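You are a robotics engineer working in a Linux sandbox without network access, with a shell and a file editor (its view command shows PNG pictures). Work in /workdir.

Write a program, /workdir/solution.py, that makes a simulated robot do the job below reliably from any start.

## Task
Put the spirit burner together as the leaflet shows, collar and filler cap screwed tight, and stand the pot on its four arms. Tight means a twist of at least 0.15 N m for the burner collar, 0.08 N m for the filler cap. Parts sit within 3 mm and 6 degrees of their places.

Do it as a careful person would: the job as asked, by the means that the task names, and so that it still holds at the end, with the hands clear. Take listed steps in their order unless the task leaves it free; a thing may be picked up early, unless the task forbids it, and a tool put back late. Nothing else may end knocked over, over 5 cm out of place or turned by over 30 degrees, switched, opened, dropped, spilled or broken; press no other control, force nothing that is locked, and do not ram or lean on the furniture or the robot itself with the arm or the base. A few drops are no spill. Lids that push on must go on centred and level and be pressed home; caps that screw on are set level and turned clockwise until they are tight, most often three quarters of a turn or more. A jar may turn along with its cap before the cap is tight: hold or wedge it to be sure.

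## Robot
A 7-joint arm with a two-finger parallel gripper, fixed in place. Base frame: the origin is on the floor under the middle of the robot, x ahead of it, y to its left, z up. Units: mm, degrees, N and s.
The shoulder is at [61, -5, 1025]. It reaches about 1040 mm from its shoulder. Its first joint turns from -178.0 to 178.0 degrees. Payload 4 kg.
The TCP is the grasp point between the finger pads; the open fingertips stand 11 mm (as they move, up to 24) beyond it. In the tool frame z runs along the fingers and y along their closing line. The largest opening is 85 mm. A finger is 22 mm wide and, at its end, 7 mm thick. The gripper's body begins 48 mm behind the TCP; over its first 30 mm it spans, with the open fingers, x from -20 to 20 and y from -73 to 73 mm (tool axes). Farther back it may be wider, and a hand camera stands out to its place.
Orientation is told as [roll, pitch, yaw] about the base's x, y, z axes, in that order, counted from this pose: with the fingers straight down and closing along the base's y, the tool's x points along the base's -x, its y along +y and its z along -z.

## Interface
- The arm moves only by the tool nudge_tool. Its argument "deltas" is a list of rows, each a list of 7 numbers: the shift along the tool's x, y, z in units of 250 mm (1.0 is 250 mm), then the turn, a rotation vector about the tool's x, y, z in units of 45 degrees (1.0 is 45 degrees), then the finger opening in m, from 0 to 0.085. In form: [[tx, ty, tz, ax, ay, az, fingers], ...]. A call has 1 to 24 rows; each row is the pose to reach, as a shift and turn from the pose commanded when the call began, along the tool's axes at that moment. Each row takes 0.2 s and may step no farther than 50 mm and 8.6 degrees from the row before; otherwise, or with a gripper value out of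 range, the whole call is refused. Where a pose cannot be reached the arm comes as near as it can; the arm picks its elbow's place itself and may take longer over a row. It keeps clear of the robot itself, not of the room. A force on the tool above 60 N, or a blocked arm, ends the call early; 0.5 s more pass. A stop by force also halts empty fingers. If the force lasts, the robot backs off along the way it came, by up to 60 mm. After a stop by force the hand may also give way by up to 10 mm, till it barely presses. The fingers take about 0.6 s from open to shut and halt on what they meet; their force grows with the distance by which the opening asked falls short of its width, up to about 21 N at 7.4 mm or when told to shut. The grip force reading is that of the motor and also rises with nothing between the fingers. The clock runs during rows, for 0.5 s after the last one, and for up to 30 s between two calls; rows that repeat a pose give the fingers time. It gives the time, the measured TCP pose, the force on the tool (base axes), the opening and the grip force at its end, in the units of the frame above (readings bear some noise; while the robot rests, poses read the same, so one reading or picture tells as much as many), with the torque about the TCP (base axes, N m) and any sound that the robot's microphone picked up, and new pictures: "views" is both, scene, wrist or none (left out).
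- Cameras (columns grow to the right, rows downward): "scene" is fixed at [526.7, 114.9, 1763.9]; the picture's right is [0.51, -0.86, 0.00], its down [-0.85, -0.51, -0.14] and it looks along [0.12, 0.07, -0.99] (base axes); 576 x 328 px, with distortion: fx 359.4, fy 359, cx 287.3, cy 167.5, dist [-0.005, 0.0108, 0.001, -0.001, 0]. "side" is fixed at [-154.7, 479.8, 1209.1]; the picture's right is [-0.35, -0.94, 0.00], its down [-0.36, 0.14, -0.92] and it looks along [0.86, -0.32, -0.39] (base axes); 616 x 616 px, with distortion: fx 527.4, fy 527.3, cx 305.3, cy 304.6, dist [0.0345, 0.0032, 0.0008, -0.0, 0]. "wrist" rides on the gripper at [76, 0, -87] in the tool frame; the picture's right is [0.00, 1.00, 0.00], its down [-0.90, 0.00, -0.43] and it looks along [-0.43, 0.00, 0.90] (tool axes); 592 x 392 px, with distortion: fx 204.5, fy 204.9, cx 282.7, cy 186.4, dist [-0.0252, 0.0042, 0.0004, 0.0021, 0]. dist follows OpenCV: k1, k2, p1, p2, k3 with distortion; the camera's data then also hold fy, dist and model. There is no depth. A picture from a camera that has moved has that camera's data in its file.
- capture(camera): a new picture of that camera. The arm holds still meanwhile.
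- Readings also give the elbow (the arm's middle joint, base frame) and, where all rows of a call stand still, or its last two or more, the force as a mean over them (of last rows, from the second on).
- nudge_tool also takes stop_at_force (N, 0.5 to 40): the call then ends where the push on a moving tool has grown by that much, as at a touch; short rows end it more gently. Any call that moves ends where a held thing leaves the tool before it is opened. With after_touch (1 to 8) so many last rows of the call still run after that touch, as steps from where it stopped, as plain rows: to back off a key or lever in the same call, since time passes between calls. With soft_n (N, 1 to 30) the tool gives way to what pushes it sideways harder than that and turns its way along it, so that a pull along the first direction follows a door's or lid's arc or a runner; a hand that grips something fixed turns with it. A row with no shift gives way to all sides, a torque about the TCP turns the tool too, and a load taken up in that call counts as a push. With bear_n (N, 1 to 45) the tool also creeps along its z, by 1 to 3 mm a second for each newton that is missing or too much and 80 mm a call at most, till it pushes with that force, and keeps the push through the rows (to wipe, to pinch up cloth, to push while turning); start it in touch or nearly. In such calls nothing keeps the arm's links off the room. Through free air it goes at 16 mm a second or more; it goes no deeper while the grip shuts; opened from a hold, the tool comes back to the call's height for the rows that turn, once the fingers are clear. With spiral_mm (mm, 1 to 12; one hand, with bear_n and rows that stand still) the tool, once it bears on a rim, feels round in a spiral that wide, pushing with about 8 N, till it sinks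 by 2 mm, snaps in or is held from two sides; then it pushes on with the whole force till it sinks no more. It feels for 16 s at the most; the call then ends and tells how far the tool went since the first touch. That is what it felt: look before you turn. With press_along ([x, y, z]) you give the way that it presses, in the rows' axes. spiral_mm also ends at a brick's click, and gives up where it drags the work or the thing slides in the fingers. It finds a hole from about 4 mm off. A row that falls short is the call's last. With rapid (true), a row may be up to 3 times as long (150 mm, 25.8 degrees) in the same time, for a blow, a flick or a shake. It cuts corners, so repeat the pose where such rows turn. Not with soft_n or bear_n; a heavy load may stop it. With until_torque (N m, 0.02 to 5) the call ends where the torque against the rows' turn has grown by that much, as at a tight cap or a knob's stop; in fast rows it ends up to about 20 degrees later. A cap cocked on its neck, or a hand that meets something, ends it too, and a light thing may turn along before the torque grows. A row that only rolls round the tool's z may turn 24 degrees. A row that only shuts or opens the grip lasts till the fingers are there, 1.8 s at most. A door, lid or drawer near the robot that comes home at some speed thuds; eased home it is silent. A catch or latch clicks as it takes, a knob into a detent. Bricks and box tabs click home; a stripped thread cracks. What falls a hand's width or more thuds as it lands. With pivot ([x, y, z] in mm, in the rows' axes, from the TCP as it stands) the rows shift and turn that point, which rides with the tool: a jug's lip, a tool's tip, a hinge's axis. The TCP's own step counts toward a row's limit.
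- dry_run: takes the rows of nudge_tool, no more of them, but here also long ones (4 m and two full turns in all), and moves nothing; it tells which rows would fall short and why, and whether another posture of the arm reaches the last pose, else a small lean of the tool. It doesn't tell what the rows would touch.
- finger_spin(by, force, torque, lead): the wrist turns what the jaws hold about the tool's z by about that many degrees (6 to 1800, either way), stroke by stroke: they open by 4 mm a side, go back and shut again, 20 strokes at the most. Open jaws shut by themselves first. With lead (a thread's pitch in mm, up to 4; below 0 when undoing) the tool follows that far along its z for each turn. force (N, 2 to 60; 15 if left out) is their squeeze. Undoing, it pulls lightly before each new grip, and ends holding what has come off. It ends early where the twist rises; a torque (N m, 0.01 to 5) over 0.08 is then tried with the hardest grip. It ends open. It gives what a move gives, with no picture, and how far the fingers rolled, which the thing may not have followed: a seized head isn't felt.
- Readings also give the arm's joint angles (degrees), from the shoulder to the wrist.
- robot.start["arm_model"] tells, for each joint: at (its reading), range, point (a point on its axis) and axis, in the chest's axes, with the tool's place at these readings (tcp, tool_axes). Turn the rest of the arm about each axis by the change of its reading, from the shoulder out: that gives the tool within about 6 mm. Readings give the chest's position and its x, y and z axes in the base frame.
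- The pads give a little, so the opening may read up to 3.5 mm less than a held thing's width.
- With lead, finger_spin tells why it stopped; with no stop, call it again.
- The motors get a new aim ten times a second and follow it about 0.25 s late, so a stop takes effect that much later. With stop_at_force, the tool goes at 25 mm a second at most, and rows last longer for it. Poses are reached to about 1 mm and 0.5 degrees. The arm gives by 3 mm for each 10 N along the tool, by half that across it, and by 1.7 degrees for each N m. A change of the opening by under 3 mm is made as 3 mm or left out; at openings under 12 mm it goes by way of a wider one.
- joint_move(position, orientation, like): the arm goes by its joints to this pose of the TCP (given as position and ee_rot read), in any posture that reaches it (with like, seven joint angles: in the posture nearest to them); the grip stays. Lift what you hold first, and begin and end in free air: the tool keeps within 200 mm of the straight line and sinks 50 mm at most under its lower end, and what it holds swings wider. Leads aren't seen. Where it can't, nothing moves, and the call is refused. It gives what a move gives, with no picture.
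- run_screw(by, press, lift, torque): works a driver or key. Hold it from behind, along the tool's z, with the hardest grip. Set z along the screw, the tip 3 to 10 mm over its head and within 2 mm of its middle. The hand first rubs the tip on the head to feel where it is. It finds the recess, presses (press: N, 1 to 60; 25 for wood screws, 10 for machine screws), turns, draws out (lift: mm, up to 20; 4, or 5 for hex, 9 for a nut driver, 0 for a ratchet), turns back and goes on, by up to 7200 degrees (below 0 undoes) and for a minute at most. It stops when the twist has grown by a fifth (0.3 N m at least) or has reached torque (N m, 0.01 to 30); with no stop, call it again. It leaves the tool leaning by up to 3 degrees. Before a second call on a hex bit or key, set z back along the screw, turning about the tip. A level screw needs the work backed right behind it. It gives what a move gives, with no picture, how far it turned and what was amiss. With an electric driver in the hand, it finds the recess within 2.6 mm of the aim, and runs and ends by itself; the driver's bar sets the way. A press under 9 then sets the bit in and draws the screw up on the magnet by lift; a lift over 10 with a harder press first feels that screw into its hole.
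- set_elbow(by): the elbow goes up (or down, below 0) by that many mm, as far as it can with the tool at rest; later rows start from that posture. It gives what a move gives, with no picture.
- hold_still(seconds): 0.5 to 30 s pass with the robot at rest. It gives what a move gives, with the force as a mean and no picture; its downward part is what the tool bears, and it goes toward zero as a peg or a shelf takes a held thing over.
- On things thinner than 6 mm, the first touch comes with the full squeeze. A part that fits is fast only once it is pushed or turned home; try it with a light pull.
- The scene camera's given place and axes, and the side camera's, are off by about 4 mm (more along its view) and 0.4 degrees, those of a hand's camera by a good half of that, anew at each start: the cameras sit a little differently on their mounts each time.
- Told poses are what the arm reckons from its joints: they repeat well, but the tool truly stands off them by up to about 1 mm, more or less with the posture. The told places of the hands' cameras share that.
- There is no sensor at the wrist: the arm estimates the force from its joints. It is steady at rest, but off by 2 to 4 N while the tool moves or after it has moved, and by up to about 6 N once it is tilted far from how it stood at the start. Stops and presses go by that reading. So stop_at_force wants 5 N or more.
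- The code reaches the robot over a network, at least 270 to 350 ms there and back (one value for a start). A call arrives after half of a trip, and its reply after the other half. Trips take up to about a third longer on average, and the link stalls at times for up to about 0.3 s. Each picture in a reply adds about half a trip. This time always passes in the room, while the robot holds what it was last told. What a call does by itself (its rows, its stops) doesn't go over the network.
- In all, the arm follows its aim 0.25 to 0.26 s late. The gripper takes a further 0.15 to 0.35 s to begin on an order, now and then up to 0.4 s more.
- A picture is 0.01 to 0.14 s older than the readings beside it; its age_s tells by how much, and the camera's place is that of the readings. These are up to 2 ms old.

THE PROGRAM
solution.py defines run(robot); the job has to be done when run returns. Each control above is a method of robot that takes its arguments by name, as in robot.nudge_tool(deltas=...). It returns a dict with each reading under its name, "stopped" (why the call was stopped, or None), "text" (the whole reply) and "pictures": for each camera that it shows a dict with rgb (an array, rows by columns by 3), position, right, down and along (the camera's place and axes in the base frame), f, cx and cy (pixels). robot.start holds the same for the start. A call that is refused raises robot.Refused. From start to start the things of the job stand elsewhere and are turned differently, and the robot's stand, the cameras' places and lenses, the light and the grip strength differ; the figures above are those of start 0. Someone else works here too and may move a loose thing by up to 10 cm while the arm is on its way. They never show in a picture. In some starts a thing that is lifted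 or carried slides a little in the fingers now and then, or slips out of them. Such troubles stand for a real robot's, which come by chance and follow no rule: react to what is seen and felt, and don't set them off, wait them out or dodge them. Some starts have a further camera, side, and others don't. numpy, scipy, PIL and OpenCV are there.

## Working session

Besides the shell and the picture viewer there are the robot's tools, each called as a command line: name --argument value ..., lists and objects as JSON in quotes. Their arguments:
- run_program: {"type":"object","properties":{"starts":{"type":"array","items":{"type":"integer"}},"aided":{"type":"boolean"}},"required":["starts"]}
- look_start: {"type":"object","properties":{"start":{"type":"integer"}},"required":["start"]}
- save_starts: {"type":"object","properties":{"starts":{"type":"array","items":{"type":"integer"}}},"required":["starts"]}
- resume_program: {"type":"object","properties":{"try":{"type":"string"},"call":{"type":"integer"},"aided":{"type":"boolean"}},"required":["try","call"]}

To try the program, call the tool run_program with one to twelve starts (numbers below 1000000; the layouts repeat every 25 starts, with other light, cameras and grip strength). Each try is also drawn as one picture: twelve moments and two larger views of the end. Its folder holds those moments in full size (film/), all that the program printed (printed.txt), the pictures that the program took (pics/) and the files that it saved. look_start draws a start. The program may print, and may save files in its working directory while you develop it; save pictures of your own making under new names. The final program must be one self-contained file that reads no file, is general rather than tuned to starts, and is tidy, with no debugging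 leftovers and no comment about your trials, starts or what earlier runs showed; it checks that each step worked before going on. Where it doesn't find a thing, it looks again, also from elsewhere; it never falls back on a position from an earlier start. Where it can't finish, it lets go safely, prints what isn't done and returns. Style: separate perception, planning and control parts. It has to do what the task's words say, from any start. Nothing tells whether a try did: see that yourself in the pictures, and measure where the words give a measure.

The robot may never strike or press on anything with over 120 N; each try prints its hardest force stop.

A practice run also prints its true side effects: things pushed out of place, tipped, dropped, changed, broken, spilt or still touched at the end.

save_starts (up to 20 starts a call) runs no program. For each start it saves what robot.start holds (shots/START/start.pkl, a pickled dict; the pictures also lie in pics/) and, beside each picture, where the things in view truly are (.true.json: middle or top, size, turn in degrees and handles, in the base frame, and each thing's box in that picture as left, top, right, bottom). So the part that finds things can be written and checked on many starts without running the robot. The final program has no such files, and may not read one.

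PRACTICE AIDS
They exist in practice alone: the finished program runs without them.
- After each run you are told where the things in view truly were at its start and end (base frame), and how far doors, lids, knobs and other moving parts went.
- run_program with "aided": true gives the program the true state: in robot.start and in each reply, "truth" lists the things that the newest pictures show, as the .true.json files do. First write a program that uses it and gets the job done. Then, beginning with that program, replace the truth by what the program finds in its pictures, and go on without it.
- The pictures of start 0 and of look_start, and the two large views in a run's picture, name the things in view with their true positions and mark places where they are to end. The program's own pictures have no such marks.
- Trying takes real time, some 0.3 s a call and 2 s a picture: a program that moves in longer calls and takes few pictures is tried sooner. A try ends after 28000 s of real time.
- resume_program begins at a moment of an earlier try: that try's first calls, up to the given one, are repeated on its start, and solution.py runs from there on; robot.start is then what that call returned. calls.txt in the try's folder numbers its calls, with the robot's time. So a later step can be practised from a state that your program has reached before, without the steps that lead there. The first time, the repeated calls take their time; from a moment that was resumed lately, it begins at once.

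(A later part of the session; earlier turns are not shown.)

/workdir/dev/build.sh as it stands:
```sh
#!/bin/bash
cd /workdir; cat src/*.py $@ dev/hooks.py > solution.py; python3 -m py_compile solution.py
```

run_program --starts '[224,225,226,227,228,229,230,231,232,233,234,235]' --aided false

```text
start 224: the program ran to its end; ended at 1113 s after 319 calls; force stops 0; side effects: none; picture: runs/027_start224/film.png
truly, at the start (base frame, mm): spirit tank middle [541.0, 272.0, 761.0], turned -45.0 degrees; wick tube middle [361.0, 283.0, 767.0], turned -45.0 degrees; fibre seal middle [439.0, 197.0, 739.0], turned 166.0 degrees; flame crown middle [539.0, 473.0, 738.0], turned 43.0 degrees; wind guard middle [407.0, 505.0, 756.0], turned 53.0 degrees; copper snuffer middle [392.0, 322.0, 757.0], turned 121.0 degrees; pot arm middle [558.0, 122.0, 779.0], turned -135.0 degrees; pot arm middle [585.0, 96.0, 779.0], turned -135.0 degrees; pot arm middle [612.0, 69.0, 779.0], turned -135.0 degrees; pot arm middle [639.0, 42.0, 779.0], turned -135.0 degrees; one cup pot middle [708.0, 195.0, 778.0], turned 126.0 degrees; burner collar middle [431.0, 394.0, 746.0], turned -96.0 degrees; filler cap middle [416.0, 240.0, 747.0], turned 92.0 degrees; arm rack middle [583.0, 67.0, 749.0], turned -45.0 degrees; dry tag middle [798.0, -147.0, 767.0], turned 45.0 degrees; clean tag middle [826.0, -175.0, 767.0], turned 45.0 degrees
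truly, at the end (base frame, mm): spirit tank middle [541.0, 272.0, 761.0], turned -45.0 degrees; wick tube middle [540.0, 272.0, 776.0], turned -60.0 degrees; fibre seal middle [541.0, 272.0, 787.0], turned -164.0 degrees; flame crown middle [541.0, 273.0, 799.0], turned 17.0 degrees; wind guard middle [541.0, 273.0, 788.0], turned 54.0 degrees; copper snuffer middle [572.0, 243.0, 789.0], turned -6.0 degrees; pot arm middle [541.0, 227.0, 788.0], turned -90.0 degrees; pot arm middle [496.0, 272.0, 788.0], turned -180.0 degrees; pot arm middle [541.0, 317.0, 788.0], turned 90.0 degrees; pot arm middle [586.0, 272.0, 788.0], turned 0.0 degrees; one cup pot middle [566.0, 247.0, 866.0], turned -45.0 degrees; burner collar middle [541.0, 272.0, 784.0], turned -120.0 degrees; filler cap middle [510.0, 242.0, 779.0], turned 173.0 degrees; arm rack middle [582.0, 66.0, 749.0], turned -45.0 degrees; grey work board middle [523.0, 255.0, 731.0], turned -45.0 degrees; wick block middle [360.0, 282.0, 747.0], turned -45.0 degrees
fibre seal: it is no longer there
copper snuffer: stopped in row 5: the held thing left the tool; the commanded pose is now the measured one
copper snuffer: it does not sit in its place
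pot: it does not sit in its place
The burner is together and the pot stands on it.

start 225: the program ran to its end; ended at 849 s after 239 calls; force stops 0; side effects: none; picture: runs/027_start225/film.png
truly, at the start (base frame, mm): spirit tank middle [682.0, 272.0, 761.0], turned -45.0 degrees; wick tube middle [502.0, 283.0, 767.0], turned -45.0 degrees; fibre seal middle [490.0, 457.0, 739.0], turned 91.0 degrees; flame crown middle [564.0, 221.0, 743.0], turned 96.0 degrees; wind guard middle [586.0, 486.0, 756.0], turned -68.0 degrees; copper snuffer middle [539.0, 259.0, 757.0], turned -140.0 degrees; pot arm middle [699.0, 122.0, 779.0], turned -135.0 degrees; pot arm middle [726.0, 96.0, 779.0], turned -135.0 degrees; pot arm middle [753.0, 69.0, 779.0], turned -135.0 degrees; pot arm middle [780.0, 42.0, 779.0], turned -135.0 degrees; one cup pot middle [852.0, 173.0, 778.0], turned -37.0 degrees; burner collar middle [557.0, 392.0, 746.0], turned 12.0 degrees; filler cap middle [686.0, 436.0, 747.0], turned 123.0 degrees; small tea glass middle [357.0, 435.0, 764.0], turned -45.0 degrees; small tea glass middle [421.0, 499.0, 764.0], turned -45.0 degrees; wick block middle [502.0, 283.0, 747.0], turned -45.0 degrees
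truly, at the end (base frame, mm): spirit tank middle [682.0, 272.0, 761.0], turned -47.0 degrees; wick tube middle [682.0, 273.0, 776.0], turned -62.0 degrees; fibre seal middle [683.0, 273.0, 787.0], turned 79.0 degrees; flame crown middle [683.0, 272.0, 799.0], turned 97.0 degrees; wind guard middle [683.0, 272.0, 788.0], turned -90.0 degrees; copper snuffer middle [712.0, 241.0, 789.0], turned -118.0 degrees; pot arm middle [727.0, 271.0, 788.0], turned -2.0 degrees; pot arm middle [684.0, 317.0, 788.0], turned 88.0 degrees; pot arm middle [681.0, 227.0, 788.0], turned -92.0 degrees; pot arm middle [637.0, 274.0, 788.0], turned 178.0 degrees; one cup pot middle [707.0, 246.0, 866.0], turned -47.0 degrees; burner collar middle [682.0, 272.0, 784.0], turned 27.0 degrees; filler cap middle [651.0, 243.0, 779.0], turned 138.0 degrees; grey work board middle [665.0, 255.0, 731.0], turned -45.0 degrees; wick block middle [502.0, 283.0, 747.0], turned -45.0 degrees; arm rack middle [724.0, 67.0, 749.0], turned -45.0 degrees
The burner is together and the pot stands on it.

start 226: the program ran to its end; ended at 1018 s after 280 calls; force stops 0; side effects: none; picture: runs/027_start226/film.png
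truly, at the start (base frame, mm): spirit tank middle [494.0, 287.0, 761.0], turned 44.0 degrees; wick tube middle [325.0, 318.0, 767.0], turned -45.0 degrees; fibre seal middle [384.0, 576.0, 734.0], turned -120.0 degrees; flame crown middle [576.0, 408.0, 743.0], turned 118.0 degrees; wind guard middle [417.0, 455.0, 756.0], turned -125.0 degrees; copper snuffer middle [482.0, 496.0, 757.0], turned 115.0 degrees; pot arm middle [523.0, 158.0, 779.0], turned -135.0 degrees; pot arm middle [550.0, 131.0, 779.0], turned -135.0 degrees; pot arm middle [576.0, 104.0, 779.0], turned -135.0 degrees; pot arm middle [603.0, 77.0, 779.0], turned -135.0 degrees; one cup pot middle [675.0, 208.0, 778.0], turned -37.0 degrees; burner collar middle [291.0, 392.0, 746.0], turned 29.0 degrees; filler cap middle [356.0, 383.0, 747.0], turned 143.0 degrees; arm rack middle [548.0, 103.0, 749.0], turned -45.0 degrees; wick block middle [325.0, 318.0, 747.0], turned -45.0 degrees; grey work board middle [488.0, 290.0, 731.0], turned -45.0 degrees
truly, at the end (base frame, mm): spirit tank middle [493.0, 287.0, 761.0], turned 37.0 degrees; wick tube middle [494.0, 288.0, 776.0], turned -68.0 degrees; fibre seal middle [494.0, 287.0, 787.0], turned -85.0 degrees; flame crown middle [494.0, 288.0, 799.0], turned 116.0 degrees; wind guard middle [494.0, 287.0, 788.0], turned -145.0 degrees; copper snuffer middle [528.0, 313.0, 789.0], turned -42.0 degrees; pot arm middle [487.0, 243.0, 788.0], turned -98.0 degrees; pot arm middle [449.0, 294.0, 788.0], turned 172.0 degrees; pot arm middle [500.0, 332.0, 788.0], turned 82.0 degrees; pot arm middle [538.0, 281.0, 788.0], turned -8.0 degrees; one cup pot middle [522.0, 309.0, 866.0], turned 36.0 degrees; burner collar middle [493.0, 287.0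, 784.0], turned -13.0 degrees; filler cap middle [519.0, 253.0, 779.0], turned 72.0 degrees; wick block middle [325.0, 318.0, 747.0], turned -45.0 degrees; grey work board middle [488.0, 290.0, 731.0], turned -45.0 degrees; arm rack middle [547.0, 102.0, 749.0], turned -45.0 degrees
fibre seal: stopped in row 8: the held thing left the tool; the commanded pose is now the measured one
fibre seal: it does not sit in its place
The burner is together and the pot stands on it.

start 227: the program ran to its end; ended at 849 s after 235 calls; force stops 0; side effects: none; picture: runs/027_start227/film.png
truly, at the start (base frame, mm): spirit tank middle [543.0, 208.0, 761.0], turned -48.0 degrees; wick tube middle [396.0, 247.0, 767.0], turned -45.0 degrees; fibre seal middle [306.0, 337.0, 739.0], turned -29.0 degrees; flame crown middle [482.0, 330.0, 743.0], turned -144.0 degrees; wind guard middle [457.0, 447.0, 756.0], turned -87.0 degrees; copper snuffer middle [562.0, 390.0, 757.0], turned 141.0 degrees; pot arm middle [593.0, 87.0, 779.0], turned -135.0 degrees; pot arm middle [620.0, 60.0, 779.0], turned -135.0 degrees; pot arm middle [647.0, 33.0, 779.0], turned -135.0 degrees; pot arm middle [674.0, 6.0, 779.0], turned -135.0 degrees; one cup pot middle [781.0, 198.0, 778.0], turned -53.0 degrees; burner collar middle [315.0, 261.0, 746.0], turned -31.0 degrees; filler cap middle [646.0, 126.0, 747.0], turned 21.0 degrees; wick block middle [396.0, 247.0, 747.0], turned -45.0 degrees; grey work board middle [559.0, 219.0, 731.0], turned -45.0 degrees; arm rack middle [619.0, 32.0, 749.0], turned -45.0 degrees
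truly, at the end (base frame, mm): spirit tank middle [543.0, 208.0, 761.0], turned -48.0 degrees; wick tube middle [543.0, 209.0, 776.0], turned -63.0 degrees; fibre seal middle [543.0, 208.0, 787.0], turned -48.0 degrees; flame crown middle [543.0, 208.0, 799.0], turned -163.0 degrees; wind guard middle [543.0, 208.0, 788.0], turned -112.0 degrees; copper snuffer middle [572.0, 177.0, 789.0], turned 163.0 degrees; pot arm middle [541.0, 163.0, 788.0], turned -93.0 degrees; pot arm middle [498.0, 211.0, 788.0], turned 177.0 degrees; pot arm middle [545.0, 253.0, 788.0], turned 87.0 degrees; pot arm middle [588.0, 206.0, 788.0], turned -3.0 degrees; one cup pot middle [567.0, 182.0, 866.0], turned -48.0 degrees; burner collar middle [543.0, 208.0, 784.0], turned -51.0 degrees; filler cap middle [511.0, 179.0, 779.0], turned 80.0 degrees; wick block middle [396.0, 247.0, 747.0], turned -45.0 degrees; grey work board middle [559.0, 219.0, 731.0], turned -45.0 degrees; arm rack middle [617.0, 32.0, 749.0], turned -45.0 degrees
The burner is together and the pot stands on it.

start 228: the program ran to its end; ended at 733 s after 195 calls; force stops 0; side effects: sp filler on the floor; picture: runs/027_start228/film.png
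truly, at the start (base frame, mm): spirit tank middle [561.0, 350.0, 761.0], turned -50.0 degrees; wick tube middle [361.0, 354.0, 767.0], turned -45.0 degrees; fibre seal middle [411.0, 220.0, 734.0], turned -32.0 degrees; flame crown middle [441.0, 431.0, 743.0], turned -36.0 degrees; wind guard middle [389.0, 556.0, 756.0], turned 157.0 degrees; copper snuffer middle [392.0, 406.0, 757.0], turned -96.0 degrees; pot arm middle [558.0, 193.0, 779.0], turned -135.0 degrees; pot arm middle [585.0, 166.0, 779.0], turned -135.0 degrees; pot arm middle [612.0, 139.0, 779.0], turned -135.0 degrees; pot arm middle [639.0, 113.0, 779.0], turned -135.0 degrees; one cup pot middle [720.0, 235.0, 778.0], turned 34.0 degrees; burner collar middle [229.0, 430.0, 740.0], turned 59.0 degrees; filler cap middle [402.0, 326.0, 747.0], turned 101.0 degrees; wick block middle [361.0, 354.0, 747.0], turned -45.0 degrees; small tea glass middle [216.0, 506.0, 764.0], turned -45.0 degrees; small tea glass middle [279.0, 569.0, 764.0], turned -45.0 degrees
truly, at the end (base frame, mm): spirit tank middle [560.0, 350.0, 761.0], turned -50.0 degrees; wick tube middle [561.0, 350.0, 776.0], turned -66.0 degrees; fibre seal middle [561.0, 350.0, 787.0], turned 157.0 degrees; flame crown middle [560.0, 350.0, 799.0], turned -54.0 degrees; wind guard middle [389.0, 556.0, 756.0], turned 157.0 degrees; copper snuffer middle [392.0, 406.0, 757.0], turned -96.0 degrees; pot arm middle [558.0, 193.0, 779.0], turned -135.0 degrees; pot arm middle [585.0, 167.0, 779.0], turned -135.0 degrees; pot arm middle [612.0, 140.0, 779.0], turned -135.0 degrees; pot arm middle [639.0, 113.0, 779.0], turned -135.0 degrees; one cup pot middle [720.0, 235.0, 778.0], turned 34.0 degrees; burner collar middle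 [560.0, 350.0, 784.0], turned 32.0 degrees; filler cap middle [-323.0, 310.0, 10.0], turned -134.0 degrees; drying towel middle [961.0, 148.0, 758.0], its own corners [[938.0, 21.0, 744.0], [932.0, 116.0, 731.0], [1055.0, 167.0, 751.0], [862.0, 219.0, 774.0]], 22% lying open; linen tray middle [937.0, 99.0, 745.0], turned -48.0 degrees; arm rack middle [583.0, 138.0, 749.0], turned -45.0 degrees
filler cap: stopped in row 7: the held thing left the tool; the commanded pose is now the measured one
filler cap: it does not sit in its place
Stopped: the filler cap was not found. Not done: filler cap, wind guard, copper snuffer, pot arm 1, pot arm 2, pot arm 3, pot arm 4, pot

start 229: the program ran to its end; ended at 967 s after 276 calls; force stops 0; side effects: none; picture: runs/027_start229/film.png
truly, at the start (base frame, mm): spirit tank middle [523.0, 270.0, 761.0], turned 47.0 degrees; wick tube middle [361.0, 283.0, 767.0], turned -45.0 degrees; fibre seal middle [296.0, 280.0, 739.0], turned 168.0 degrees; flame crown middle [509.0, 424.0, 743.0], turned -101.0 degrees; wind guard middle [351.0, 395.0, 756.0], turned -61.0 degrees; copper snuffer middle [655.0, 330.0, 757.0], turned 75.0 degrees; pot arm middle [558.0, 122.0, 779.0], turned -135.0 degrees; pot arm middle [585.0, 96.0, 779.0], turned -135.0 degrees; pot arm middle [612.0, 69.0, 779.0], turned -135.0 degrees; pot arm middle [639.0, 42.0, 779.0], turned -135.0 degrees; one cup pot middle [664.0, 181.0, 778.0], turned 30.0 degrees; burner collar middle [409.0, 555.0, 740.0], turned 41.0 degrees; filler cap middle [564.0, 413.0, 747.0], turned 66.0 degrees; small tea glass middle [216.0, 435.0, 764.0], turned -45.0 degrees; small tea glass middle [279.0, 499.0, 764.0], turned -45.0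 degrees; small tea glass middle [156.0, 495.0, 764.0], turned -45.0 degrees
truly, at the end (base frame, mm): spirit tank middle [523.0, 270.0, 761.0], turned 46.0 degrees; wick tube middle [524.0, 270.0, 776.0], turned -59.0 degrees; fibre seal middle [524.0, 271.0, 787.0], turned 158.0 degrees; flame crown middle [523.0, 270.0, 799.0], turned -113.0 degrees; wind guard middle [524.0, 271.0, 788.0], turned -82.0 degrees; copper snuffer middle [554.0, 302.0, 789.0], turned -53.0 degrees; pot arm middle [525.0, 225.0, 788.0], turned -89.0 degrees; pot arm middle [478.0, 269.0, 788.0], turned -179.0 degrees; pot arm middle [523.0, 315.0, 788.0], turned 91.0 degrees; pot arm middle [568.0, 271.0, 788.0], turned 1.0 degrees; one cup pot middle [548.0, 296.0, 866.0], turned 47.0 degrees; burner collar middle [523.0, 270.0, 784.0], turned -43.0 degrees; filler cap middle [555.0, 240.0, 779.0], turned -18.0 degrees; wick block middle [361.0, 283.0, 747.0], turned -45.0 degrees; carrier stem middle [350.0, 562.0, 820.0], turned -45.0 degrees; grey work board middle [523.0, 255.0, 731.0], turned -45.0 degrees
The burner is together and the pot stands on it.

start 230: the program ran to its end; ended at 1863 s after 496 calls; force stops 0; side effects: none; picture: runs/027_start230/film.png
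truly, at the start (base frame, mm): spirit tank middle [576.0, 237.0, 761.0], turned -45.0 degrees; wick tube middle [396.0, 247.0, 767.0], turned -45.0 degrees; fibre seal middle [473.0, 139.0, 739.0], turned 56.0 degrees; flame crown middle [499.0, 332.0, 743.0], turned -96.0 degrees; wind guard middle [470.0, 450.0, 756.0], turned -33.0 degrees; copper snuffer middle [686.0, 320.0, 745.0], turned -100.0 degrees; pot arm middle [593.0, 87.0, 779.0], turned -135.0 degrees; pot arm middle [620.0, 60.0, 779.0], turned -135.0 degrees; pot arm middle [647.0, 33.0, 779.0], turned -135.0 degrees; pot arm middle [674.0, 6.0, 779.0], turned -135.0 degrees; one cup pot middle [776.0, 191.0, 778.0], turned 148.0 degrees; burner collar middle [307.0, 366.0, 741.0], turned 51.0 degrees; filler cap middle [618.0, 435.0, 735.0], turned 119.0 degrees; arm rack middle [619.0, 32.0, 749.0], turned -45.0 degrees; wick block middle [396.0, 247.0, 747.0], turned -45.0 degrees; grey work board middle [559.0, 219.0, 731.0], turned -45.0 degrees
truly, at the end (base frame, mm): spirit tank middle [576.0, 237.0, 761.0], turned -51.0 degrees; wick tube middle [576.0, 238.0, 776.0], turned -66.0 degrees; fibre seal middle [576.0, 237.0, 787.0], turned 49.0 degrees; flame crown middle [577.0, 237.0, 799.0], turned -111.0 degrees; wind guard middle [576.0, 237.0, 788.0], turned 9.0 degrees; copper snuffer middle [603.0, 204.0, 789.0], turned -11.0 degrees; pot arm middle [581.0, 282.0, 788.0], turned 84.0 degrees; pot arm middle [532.0, 242.0, 788.0], turned 174.0 degrees; pot arm middle [621.0, 233.0, 788.0], turned -6.0 degrees; pot arm middle [572.0, 193.0, 788.0], turned -96.0 degrees; one cup pot middle [600.0, 211.0, 866.0], turned -51.0 degrees; burner collar middle [576.0, 237.0, 784.0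], turned 38.0 degrees; filler cap middle [543.0, 210.0, 779.0], turned 33.0 degrees; wick block middle [396.0, 247.0, 747.0], turned -45.0 degrees; grey work board middle [559.0, 219.0, 731.0], turned -45.0 degrees; carrier stem middle [385.0, 527.0, 820.0], turned -45.0 degrees
fibre seal: stopped in row 7: the held thing left the tool; the commanded pose is now the measured one
fibre seal: it does not sit in its place
pot arm 1: stopped in row 4: the held thing left the tool; the commanded pose is now the measured one
pot arm 1: it does not sit in its place
pot arm 2: stopped in row 15: the held thing left the tool; the commanded pose is now the measured one
pot arm 2: it does not sit in its place
pot arm 3: stopped in row 5: the held thing left the tool; the commanded pose is now the measured one
pot arm 3: it does not sit in its place
pot: stopped in row 5: the held thing left the tool; the commanded pose is now the measured one
pot: it does not sit in its place
The burner is together and the pot stands on it.

start 231: the program ran to its end; ended at 902 s after 259 calls; force stops 0; side effects: none; picture: runs/027_start231/film.png
truly, at the start (base frame, mm): spirit tank middle [612.0, 202.0, 761.0], turned -45.0 degrees; wick tube middle [431.0, 212.0, 767.0], turned -45.0 degrees; fibre seal middle [358.0, 238.0, 739.0], turned -128.0 degrees; flame crown middle [551.0, 325.0, 743.0], turned 66.0 degrees; wind guard middle [532.0, 455.0, 756.0], turned -32.0 degrees; copper snuffer middle [647.0, 342.0, 757.0], turned 78.0 degrees; pot arm middle [629.0, 52.0, 779.0], turned -135.0 degrees; pot arm middle [656.0, 25.0, 779.0], turned -135.0 degrees; pot arm middle [682.0, -2.0, 779.0], turned -135.0 degrees; pot arm middle [709.0, -29.0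, 779.0], turned -135.0 degrees; one cup pot middle [752.0, 118.0, 778.0], turned -159.0 degrees; burner collar middle [539.0, 100.0, 746.0], turned -117.0 degrees; filler cap middle [602.0, 409.0, 735.0], turned -43.0 degrees; arm rack middle [654.0, -4.0, 749.0], turned -45.0 degrees; grey work board middle [594.0, 184.0, 731.0], turned -45.0 degrees; wick block middle [431.0, 212.0, 747.0], turned -45.0 degrees
truly, at the end (base frame, mm): spirit tank middle [611.0, 202.0, 761.0], turned -47.0 degrees; wick tube middle [611.0, 202.0, 776.0], turned -63.0 degrees; fibre seal middle [612.0, 202.0, 787.0], turned -150.0 degrees; flame crown middle [610.0, 201.0, 799.0], turned 60.0 degrees; wind guard middle [611.0, 202.0, 788.0], turned -55.0 degrees; copper snuffer middle [641.0, 171.0, 789.0], turned -157.0 degrees; pot arm middle [610.0, 157.0, 788.0], turned -92.0 degrees; pot arm middle [566.0, 204.0, 788.0], turned 178.0 degrees; pot arm middle [614.0, 247.0, 788.0], turned 88.0 degrees; pot arm middle [656.0, 200.0, 788.0], turned -2.0 degrees; one cup pot middle [637.0, 176.0, 866.0], turned -48.0 degrees; burner collar middle [611.0, 202.0, 784.0], turned -22.0 degrees; filler cap middle [580.0, 173.0, 779.0], turned 62.0 degrees; arm rack middle [652.0, -4.0, 749.0], turned -46.0 degrees; grey work board middle [594.0, 184.0, 731.0], turned -45.0 degrees; wick block middle [431.0, 212.0, 747.0], turned -45.0 degrees
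The burner is together and the pot stands on it.

start 232: the program ran to its end; ended at 895 s after 250 calls; force stops 0; side effects: none; picture: runs/027_start232/film.png
truly, at the start (base frame, mm): spirit tank middle [584.0, 344.0, 761.0], turned 40.0 degrees; wick tube middle [396.0, 318.0, 767.0], turned -45.0 degrees; fibre seal middle [350.0, 407.0, 739.0], turned 54.0 degrees; flame crown middle [506.0, 460.0, 743.0], turned -149.0 degrees; wind guard middle [436.0, 477.0, 756.0], turned -132.0 degrees; copper snuffer middle [637.0, 192.0, 757.0], turned -70.0 degrees; pot arm middle [593.0, 158.0, 779.0], turned -135.0 degrees; pot arm middle [620.0, 131.0, 779.0], turned -135.0 degrees; pot arm middle [647.0, 104.0, 779.0], turned -135.0 degrees; pot arm middle [674.0, 77.0, 779.0], turned -135.0 degrees; one cup pot middle [754.0, 248.0, 778.0], turned -62.0 degrees; burner collar middle [314.0, 445.0, 741.0], turned 127.0 degrees; filler cap middle [569.0, 519.0, 735.0], turned -3.0 degrees; arm rack middle [619.0, 103.0, 749.0], turned -45.0 degrees
truly, at the end (base frame, mm): spirit tank middle [584.0, 341.0, 761.0], turned 38.0 degrees; wick tube middle [584.0, 342.0, 776.0], turned -52.0 degrees; fibre seal middle [584.0, 341.0, 787.0], turned 32.0 degrees; flame crown middle [585.0, 342.0, 799.0], turned -169.0 degrees; wind guard middle [584.0, 341.0, 788.0], turned -137.0 degrees; copper snuffer middle [617.0, 368.0, 789.0], turned -79.0 degrees; pot arm middle [579.0, 296.0, 788.0], turned -97.0 degrees; pot arm middle [539.0, 347.0, 788.0], turned 173.0 degrees; pot arm middle [590.0, 386.0, 788.0], turned 83.0 degrees; pot arm middle [629.0, 336.0, 788.0], turned -7.0 degrees; one cup pot middle [613.0, 363.0, 866.0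], turned 38.0 degrees; burner collar middle [584.0, 341.0, 784.0], turned 112.0 degrees; filler cap middle [611.0, 307.0, 779.0], turned 38.0 degrees; grey work board middle [559.0, 290.0, 731.0], turned -45.0 degrees; burner leaflet middle [792.0, 529.0, 858.0], turned -56.0 degrees; arm rack middle [617.0, 102.0, 749.0], turned -45.0 degrees
The burner is together and the pot stands on it.

start 233: the program ran to its end; ended at 947 s after 271 calls; force stops 0; side effects: none; picture: runs/027_start233/film.png
truly, at the start (base frame, mm): spirit tank middle [541.0, 343.0, 761.0], turned -45.0 degrees; wick tube middle [361.0, 354.0, 767.0], turned -45.0 degrees; fibre seal middle [394.0, 271.0, 739.0], turned 162.0 degrees; flame crown middle [479.0, 241.0, 743.0], turned 91.0 degrees; wind guard middle [419.0, 493.0, 756.0], turned -81.0 degrees; copper snuffer middle [694.0, 395.0, 737.0], turned -31.0 degrees; pot arm middle [558.0, 193.0, 779.0], turned -135.0 degrees; pot arm middle [585.0, 166.0, 779.0], turned -135.0 degrees; pot arm middle [612.0, 139.0, 779.0], turned -135.0 degrees; pot arm middle [639.0, 113.0, 779.0], turned -135.0 degrees; one cup pot middle [711.0, 244.0, 778.0], turned -37.0 degrees; burner collar middle [304.0, 457.0, 746.0], turned 15.0 degrees; filler cap middle [460.0, 416.0, 747.0], turned 132.0 degrees; wick block middle [361.0, 354.0, 747.0], turned -45.0 degrees; arm rack middle [583.0, 138.0, 749.0], turned -45.0 degrees; grey work board middle [523.0, 325.0, 731.0], turned -45.0 degrees
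truly, at the end (base frame, mm): spirit tank middle [542.0, 343.0, 761.0], turned -47.0 degrees; wick tube middle [541.0, 343.0, 776.0], turned -62.0 degrees; fibre seal middle [542.0, 343.0, 787.0], turned 168.0 degrees; flame crown middle [542.0, 343.0, 799.0], turned 90.0 degrees; wind guard middle [542.0, 343.0, 788.0], turned -98.0 degrees; copper snuffer middle [571.0, 312.0, 789.0], turned 111.0 degrees; pot arm middle [540.0, 298.0, 788.0], turned -92.0 degrees; pot arm middle [497.0, 345.0, 788.0], turned 178.0 degrees; pot arm middle [544.0, 388.0, 788.0], turned 88.0 degrees; pot arm middle [587.0, 342.0, 788.0], turned -2.0 degrees; one cup pot middle [566.0, 318.0, 866.0], turned -47.0 degrees; burner collar middle [542.0, 343.0, 784.0], turned 55.0 degrees; filler cap middle [510.0, 314.0, 779.0], turned -96.0 degrees; arm rack middle [582.0, 137.0, 749.0], turned -45.0 degrees; grey work board middle [523.0, 325.0, 731.0], turned -45.0 degrees; wick block middle [360.0, 353.0, 747.0], turned -45.0 degrees
The burner is together and the pot stands on it.

start 234: the program ran to its end; ended at 863 s after 245 calls; force stops 0; side effects: none; picture: runs/027_start234/film.png
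truly, at the start (base frame, mm): spirit tank middle [541.0, 343.0, 761.0], turned -45.0 degrees; wick tube middle [361.0, 354.0, 767.0], turned -45.0 degrees; fibre seal middle [424.0, 243.0, 739.0], turned 169.0 degrees; flame crown middle [574.0, 511.0, 731.0], turned -105.0 degrees; wind guard middle [444.0, 585.0, 756.0], turned 48.0 degrees; copper snuffer middle [410.0, 402.0, 757.0], turned -71.0 degrees; pot arm middle [558.0, 193.0, 779.0], turned -135.0 degrees; pot arm middle [585.0, 166.0, 779.0], turned -135.0 degrees; pot arm middle [612.0, 139.0, 779.0], turned -135.0 degrees; pot arm middle [639.0, 113.0, 779.0], turned -135.0 degrees; one cup pot middle [704.0, 284.0, 778.0], turned 51.0 degrees; burner collar middle [422.0, 455.0, 746.0], turned -160.0 degrees; filler cap middle [537.0, 541.0, 735.0], turned 62.0 degrees; wick block middle [361.0, 354.0, 747.0], turned -45.0 degrees; grey work board middle [523.0, 325.0, 731.0], turned -45.0 degrees; small tea glass middle [216.0, 506.0, 764.0], turned -45.0 degrees
truly, at the end (base frame, mm): spirit tank middle [541.0, 343.0, 761.0], turned -49.0 degrees; wick tube middle [541.0, 343.0, 776.0], turned -64.0 degrees; fibre seal middle [540.0, 343.0, 787.0], turned 167.0 degrees; flame crown middle [540.0, 344.0, 799.0], turned -73.0 degrees; wind guard middle [541.0, 343.0, 788.0], turned 30.0 degrees; copper snuffer middle [569.0, 311.0, 789.0], turned -90.0 degrees; pot arm middle [538.0, 298.0, 788.0], turned -94.0 degrees; pot arm middle [496.0, 346.0, 788.0], turned 176.0 degrees; pot arm middle [544.0, 388.0, 788.0], turned 86.0 degrees; pot arm middle [585.0, 340.0, 788.0], turned -4.0 degrees; one cup pot middle [565.0, 316.0, 866.0], turned -49.0 degrees; burner collar middle [541.0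, 343.0, 784.0], turned 172.0 degrees; filler cap middle [508.0, 314.0, 779.0], turned 163.0 degrees; grey work board middle [523.0, 325.0, 731.0], turned -45.0 degrees; burner leaflet middle [710.0, 595.0, 858.0], turned -50.0 degrees; wick block middle [361.0, 353.0, 747.0], turned -45.0 degrees
The burner is together and the pot stands on it.

start 235: the program ran to its end; ended at 888 s after 249 calls; force stops 0; side effects: none; picture: runs/027_start235/film.png
truly, at the start (base frame, mm): spirit tank middle [612.0, 202.0, 761.0], turned -45.0 degrees; wick tube middle [431.0, 212.0, 767.0], turned -45.0 degrees; fibre seal middle [376.0, 354.0, 734.0], turned -120.0 degrees; flame crown middle [504.0, 148.0, 743.0], turned 160.0 degrees; wind guard middle [512.0, 366.0, 756.0], turned -98.0 degrees; copper snuffer middle [650.0, 363.0, 745.0], turned -26.0 degrees; pot arm middle [629.0, 52.0, 779.0], turned -135.0 degrees; pot arm middle [656.0, 25.0, 779.0], turned -135.0 degrees; pot arm middle [682.0, -2.0, 779.0], turned -135.0 degrees; pot arm middle [709.0, -29.0, 779.0], turned -135.0 degrees; one cup pot middle [780.0, 97.0, 778.0], turned -128.0 degrees; burner collar middle [540.0, 93.0, 746.0], turned -135.0 degrees; filler cap middle [771.0, 243.0, 735.0], turned -167.0 degrees; wick block middle [431.0, 212.0, 747.0], turned -45.0 degrees; grey work board middle [594.0, 184.0, 731.0], turned -45.0 degrees; arm rack middle [654.0, -4.0, 749.0], turned -45.0 degrees
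truly, at the end (base frame, mm): spirit tank middle [612.0, 201.0, 761.0], turned -45.0 degrees; wick tube middle [612.0, 202.0, 776.0], turned -60.0 degrees; fibre seal middle [612.0, 202.0, 787.0], turned -118.0 degrees; flame crown middle [612.0, 201.0, 799.0], turned 159.0 degrees; wind guard middle [612.0, 202.0, 788.0], turned -64.0 degrees; copper snuffer middle [642.0, 170.0, 789.0], turned 59.0 degrees; pot arm middle [612.0, 156.0, 788.0], turned -90.0 degrees; pot arm middle [567.0, 201.0, 788.0], turned 180.0 degrees; pot arm middle [612.0, 246.0, 788.0], turned 90.0 degrees; pot arm middle [657.0, 201.0, 788.0], turned 0.0 degrees; one cup pot middle [637.0, 177.0, 866.0], turned -45.0 degrees; burner collar middle [612.0, 201.0, 784.0], turned -40.0 degrees; filler cap middle [581.0, 171.0, 779.0], turned 168.0 degrees; arm rack middle [653.0, -4.0, 749.0], turned -45.0 degrees; grey work board middle [594.0, 184.0, 731.0], turned -45.0 degrees; wick block middle [432.0, 212.0, 747.0], turned -45.0 degrees
The burner is together and the pot stands on it.
```

```bash
cd /workdir; cp solution.py tmp/solution_027.py; cp -r src tmp/src_027; ls runs/027_start228 runs/027_start228/film; ls runs/027_start228/pics | wc -l
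```

```text
runs/027_start228:
calls.txt
film
film.png
pics
printed.txt
solution.py

runs/027_start228/film:
00_0s.png
01_23s.png
02_66s.png
03_93s.png
04_119s.png
05_153s.png
06_225s.png
07_282s.png
08_365s.png
09_459s.png
10_588s.png
11_733s.png
252
```

View /workdir/runs/027_start228/film.png

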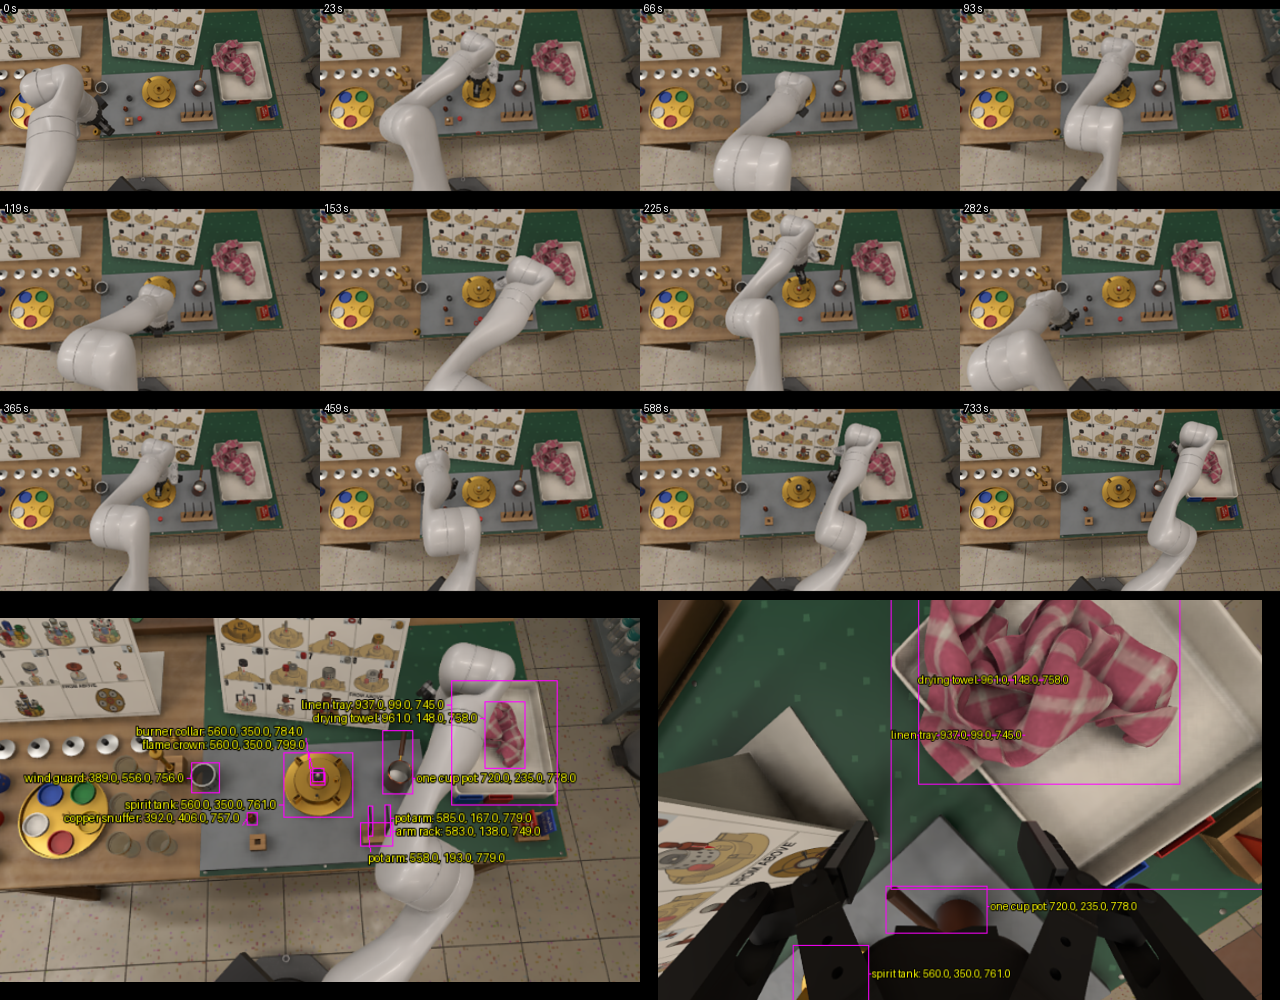

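View /workdir/runs/027_start230/film.png

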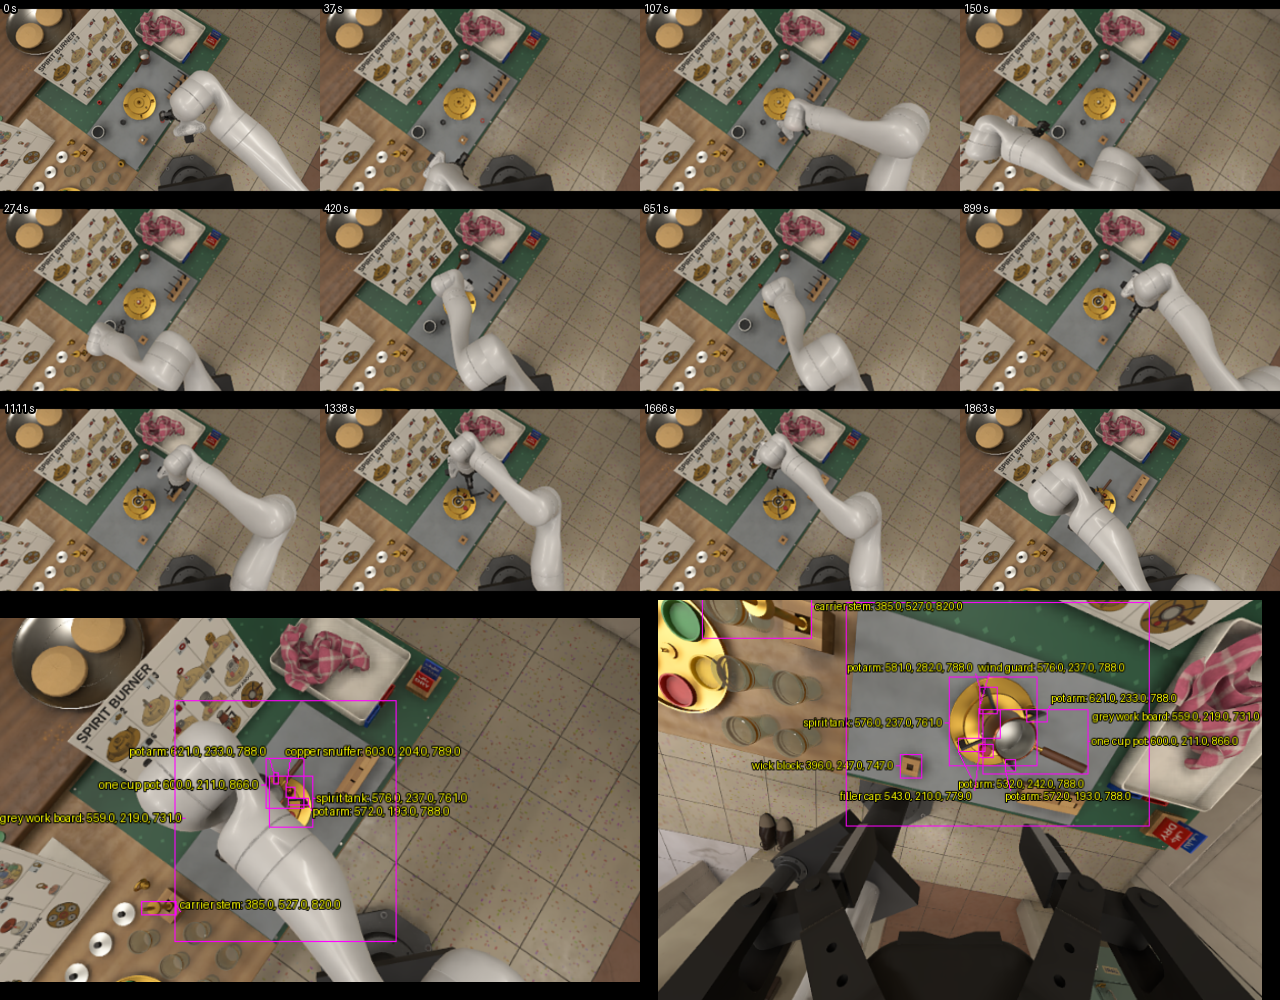

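```bash
cd /workdir; dev/build.sh; tail -3 solution.py | cut -c1-100
```

```text
    except Exception:
        import traceback; print(traceback.format_exc()); raise
    finally: print('real',round(_time.time()-_t0)); _pk.dump(LOG,open('log.pkl','wb'))
```

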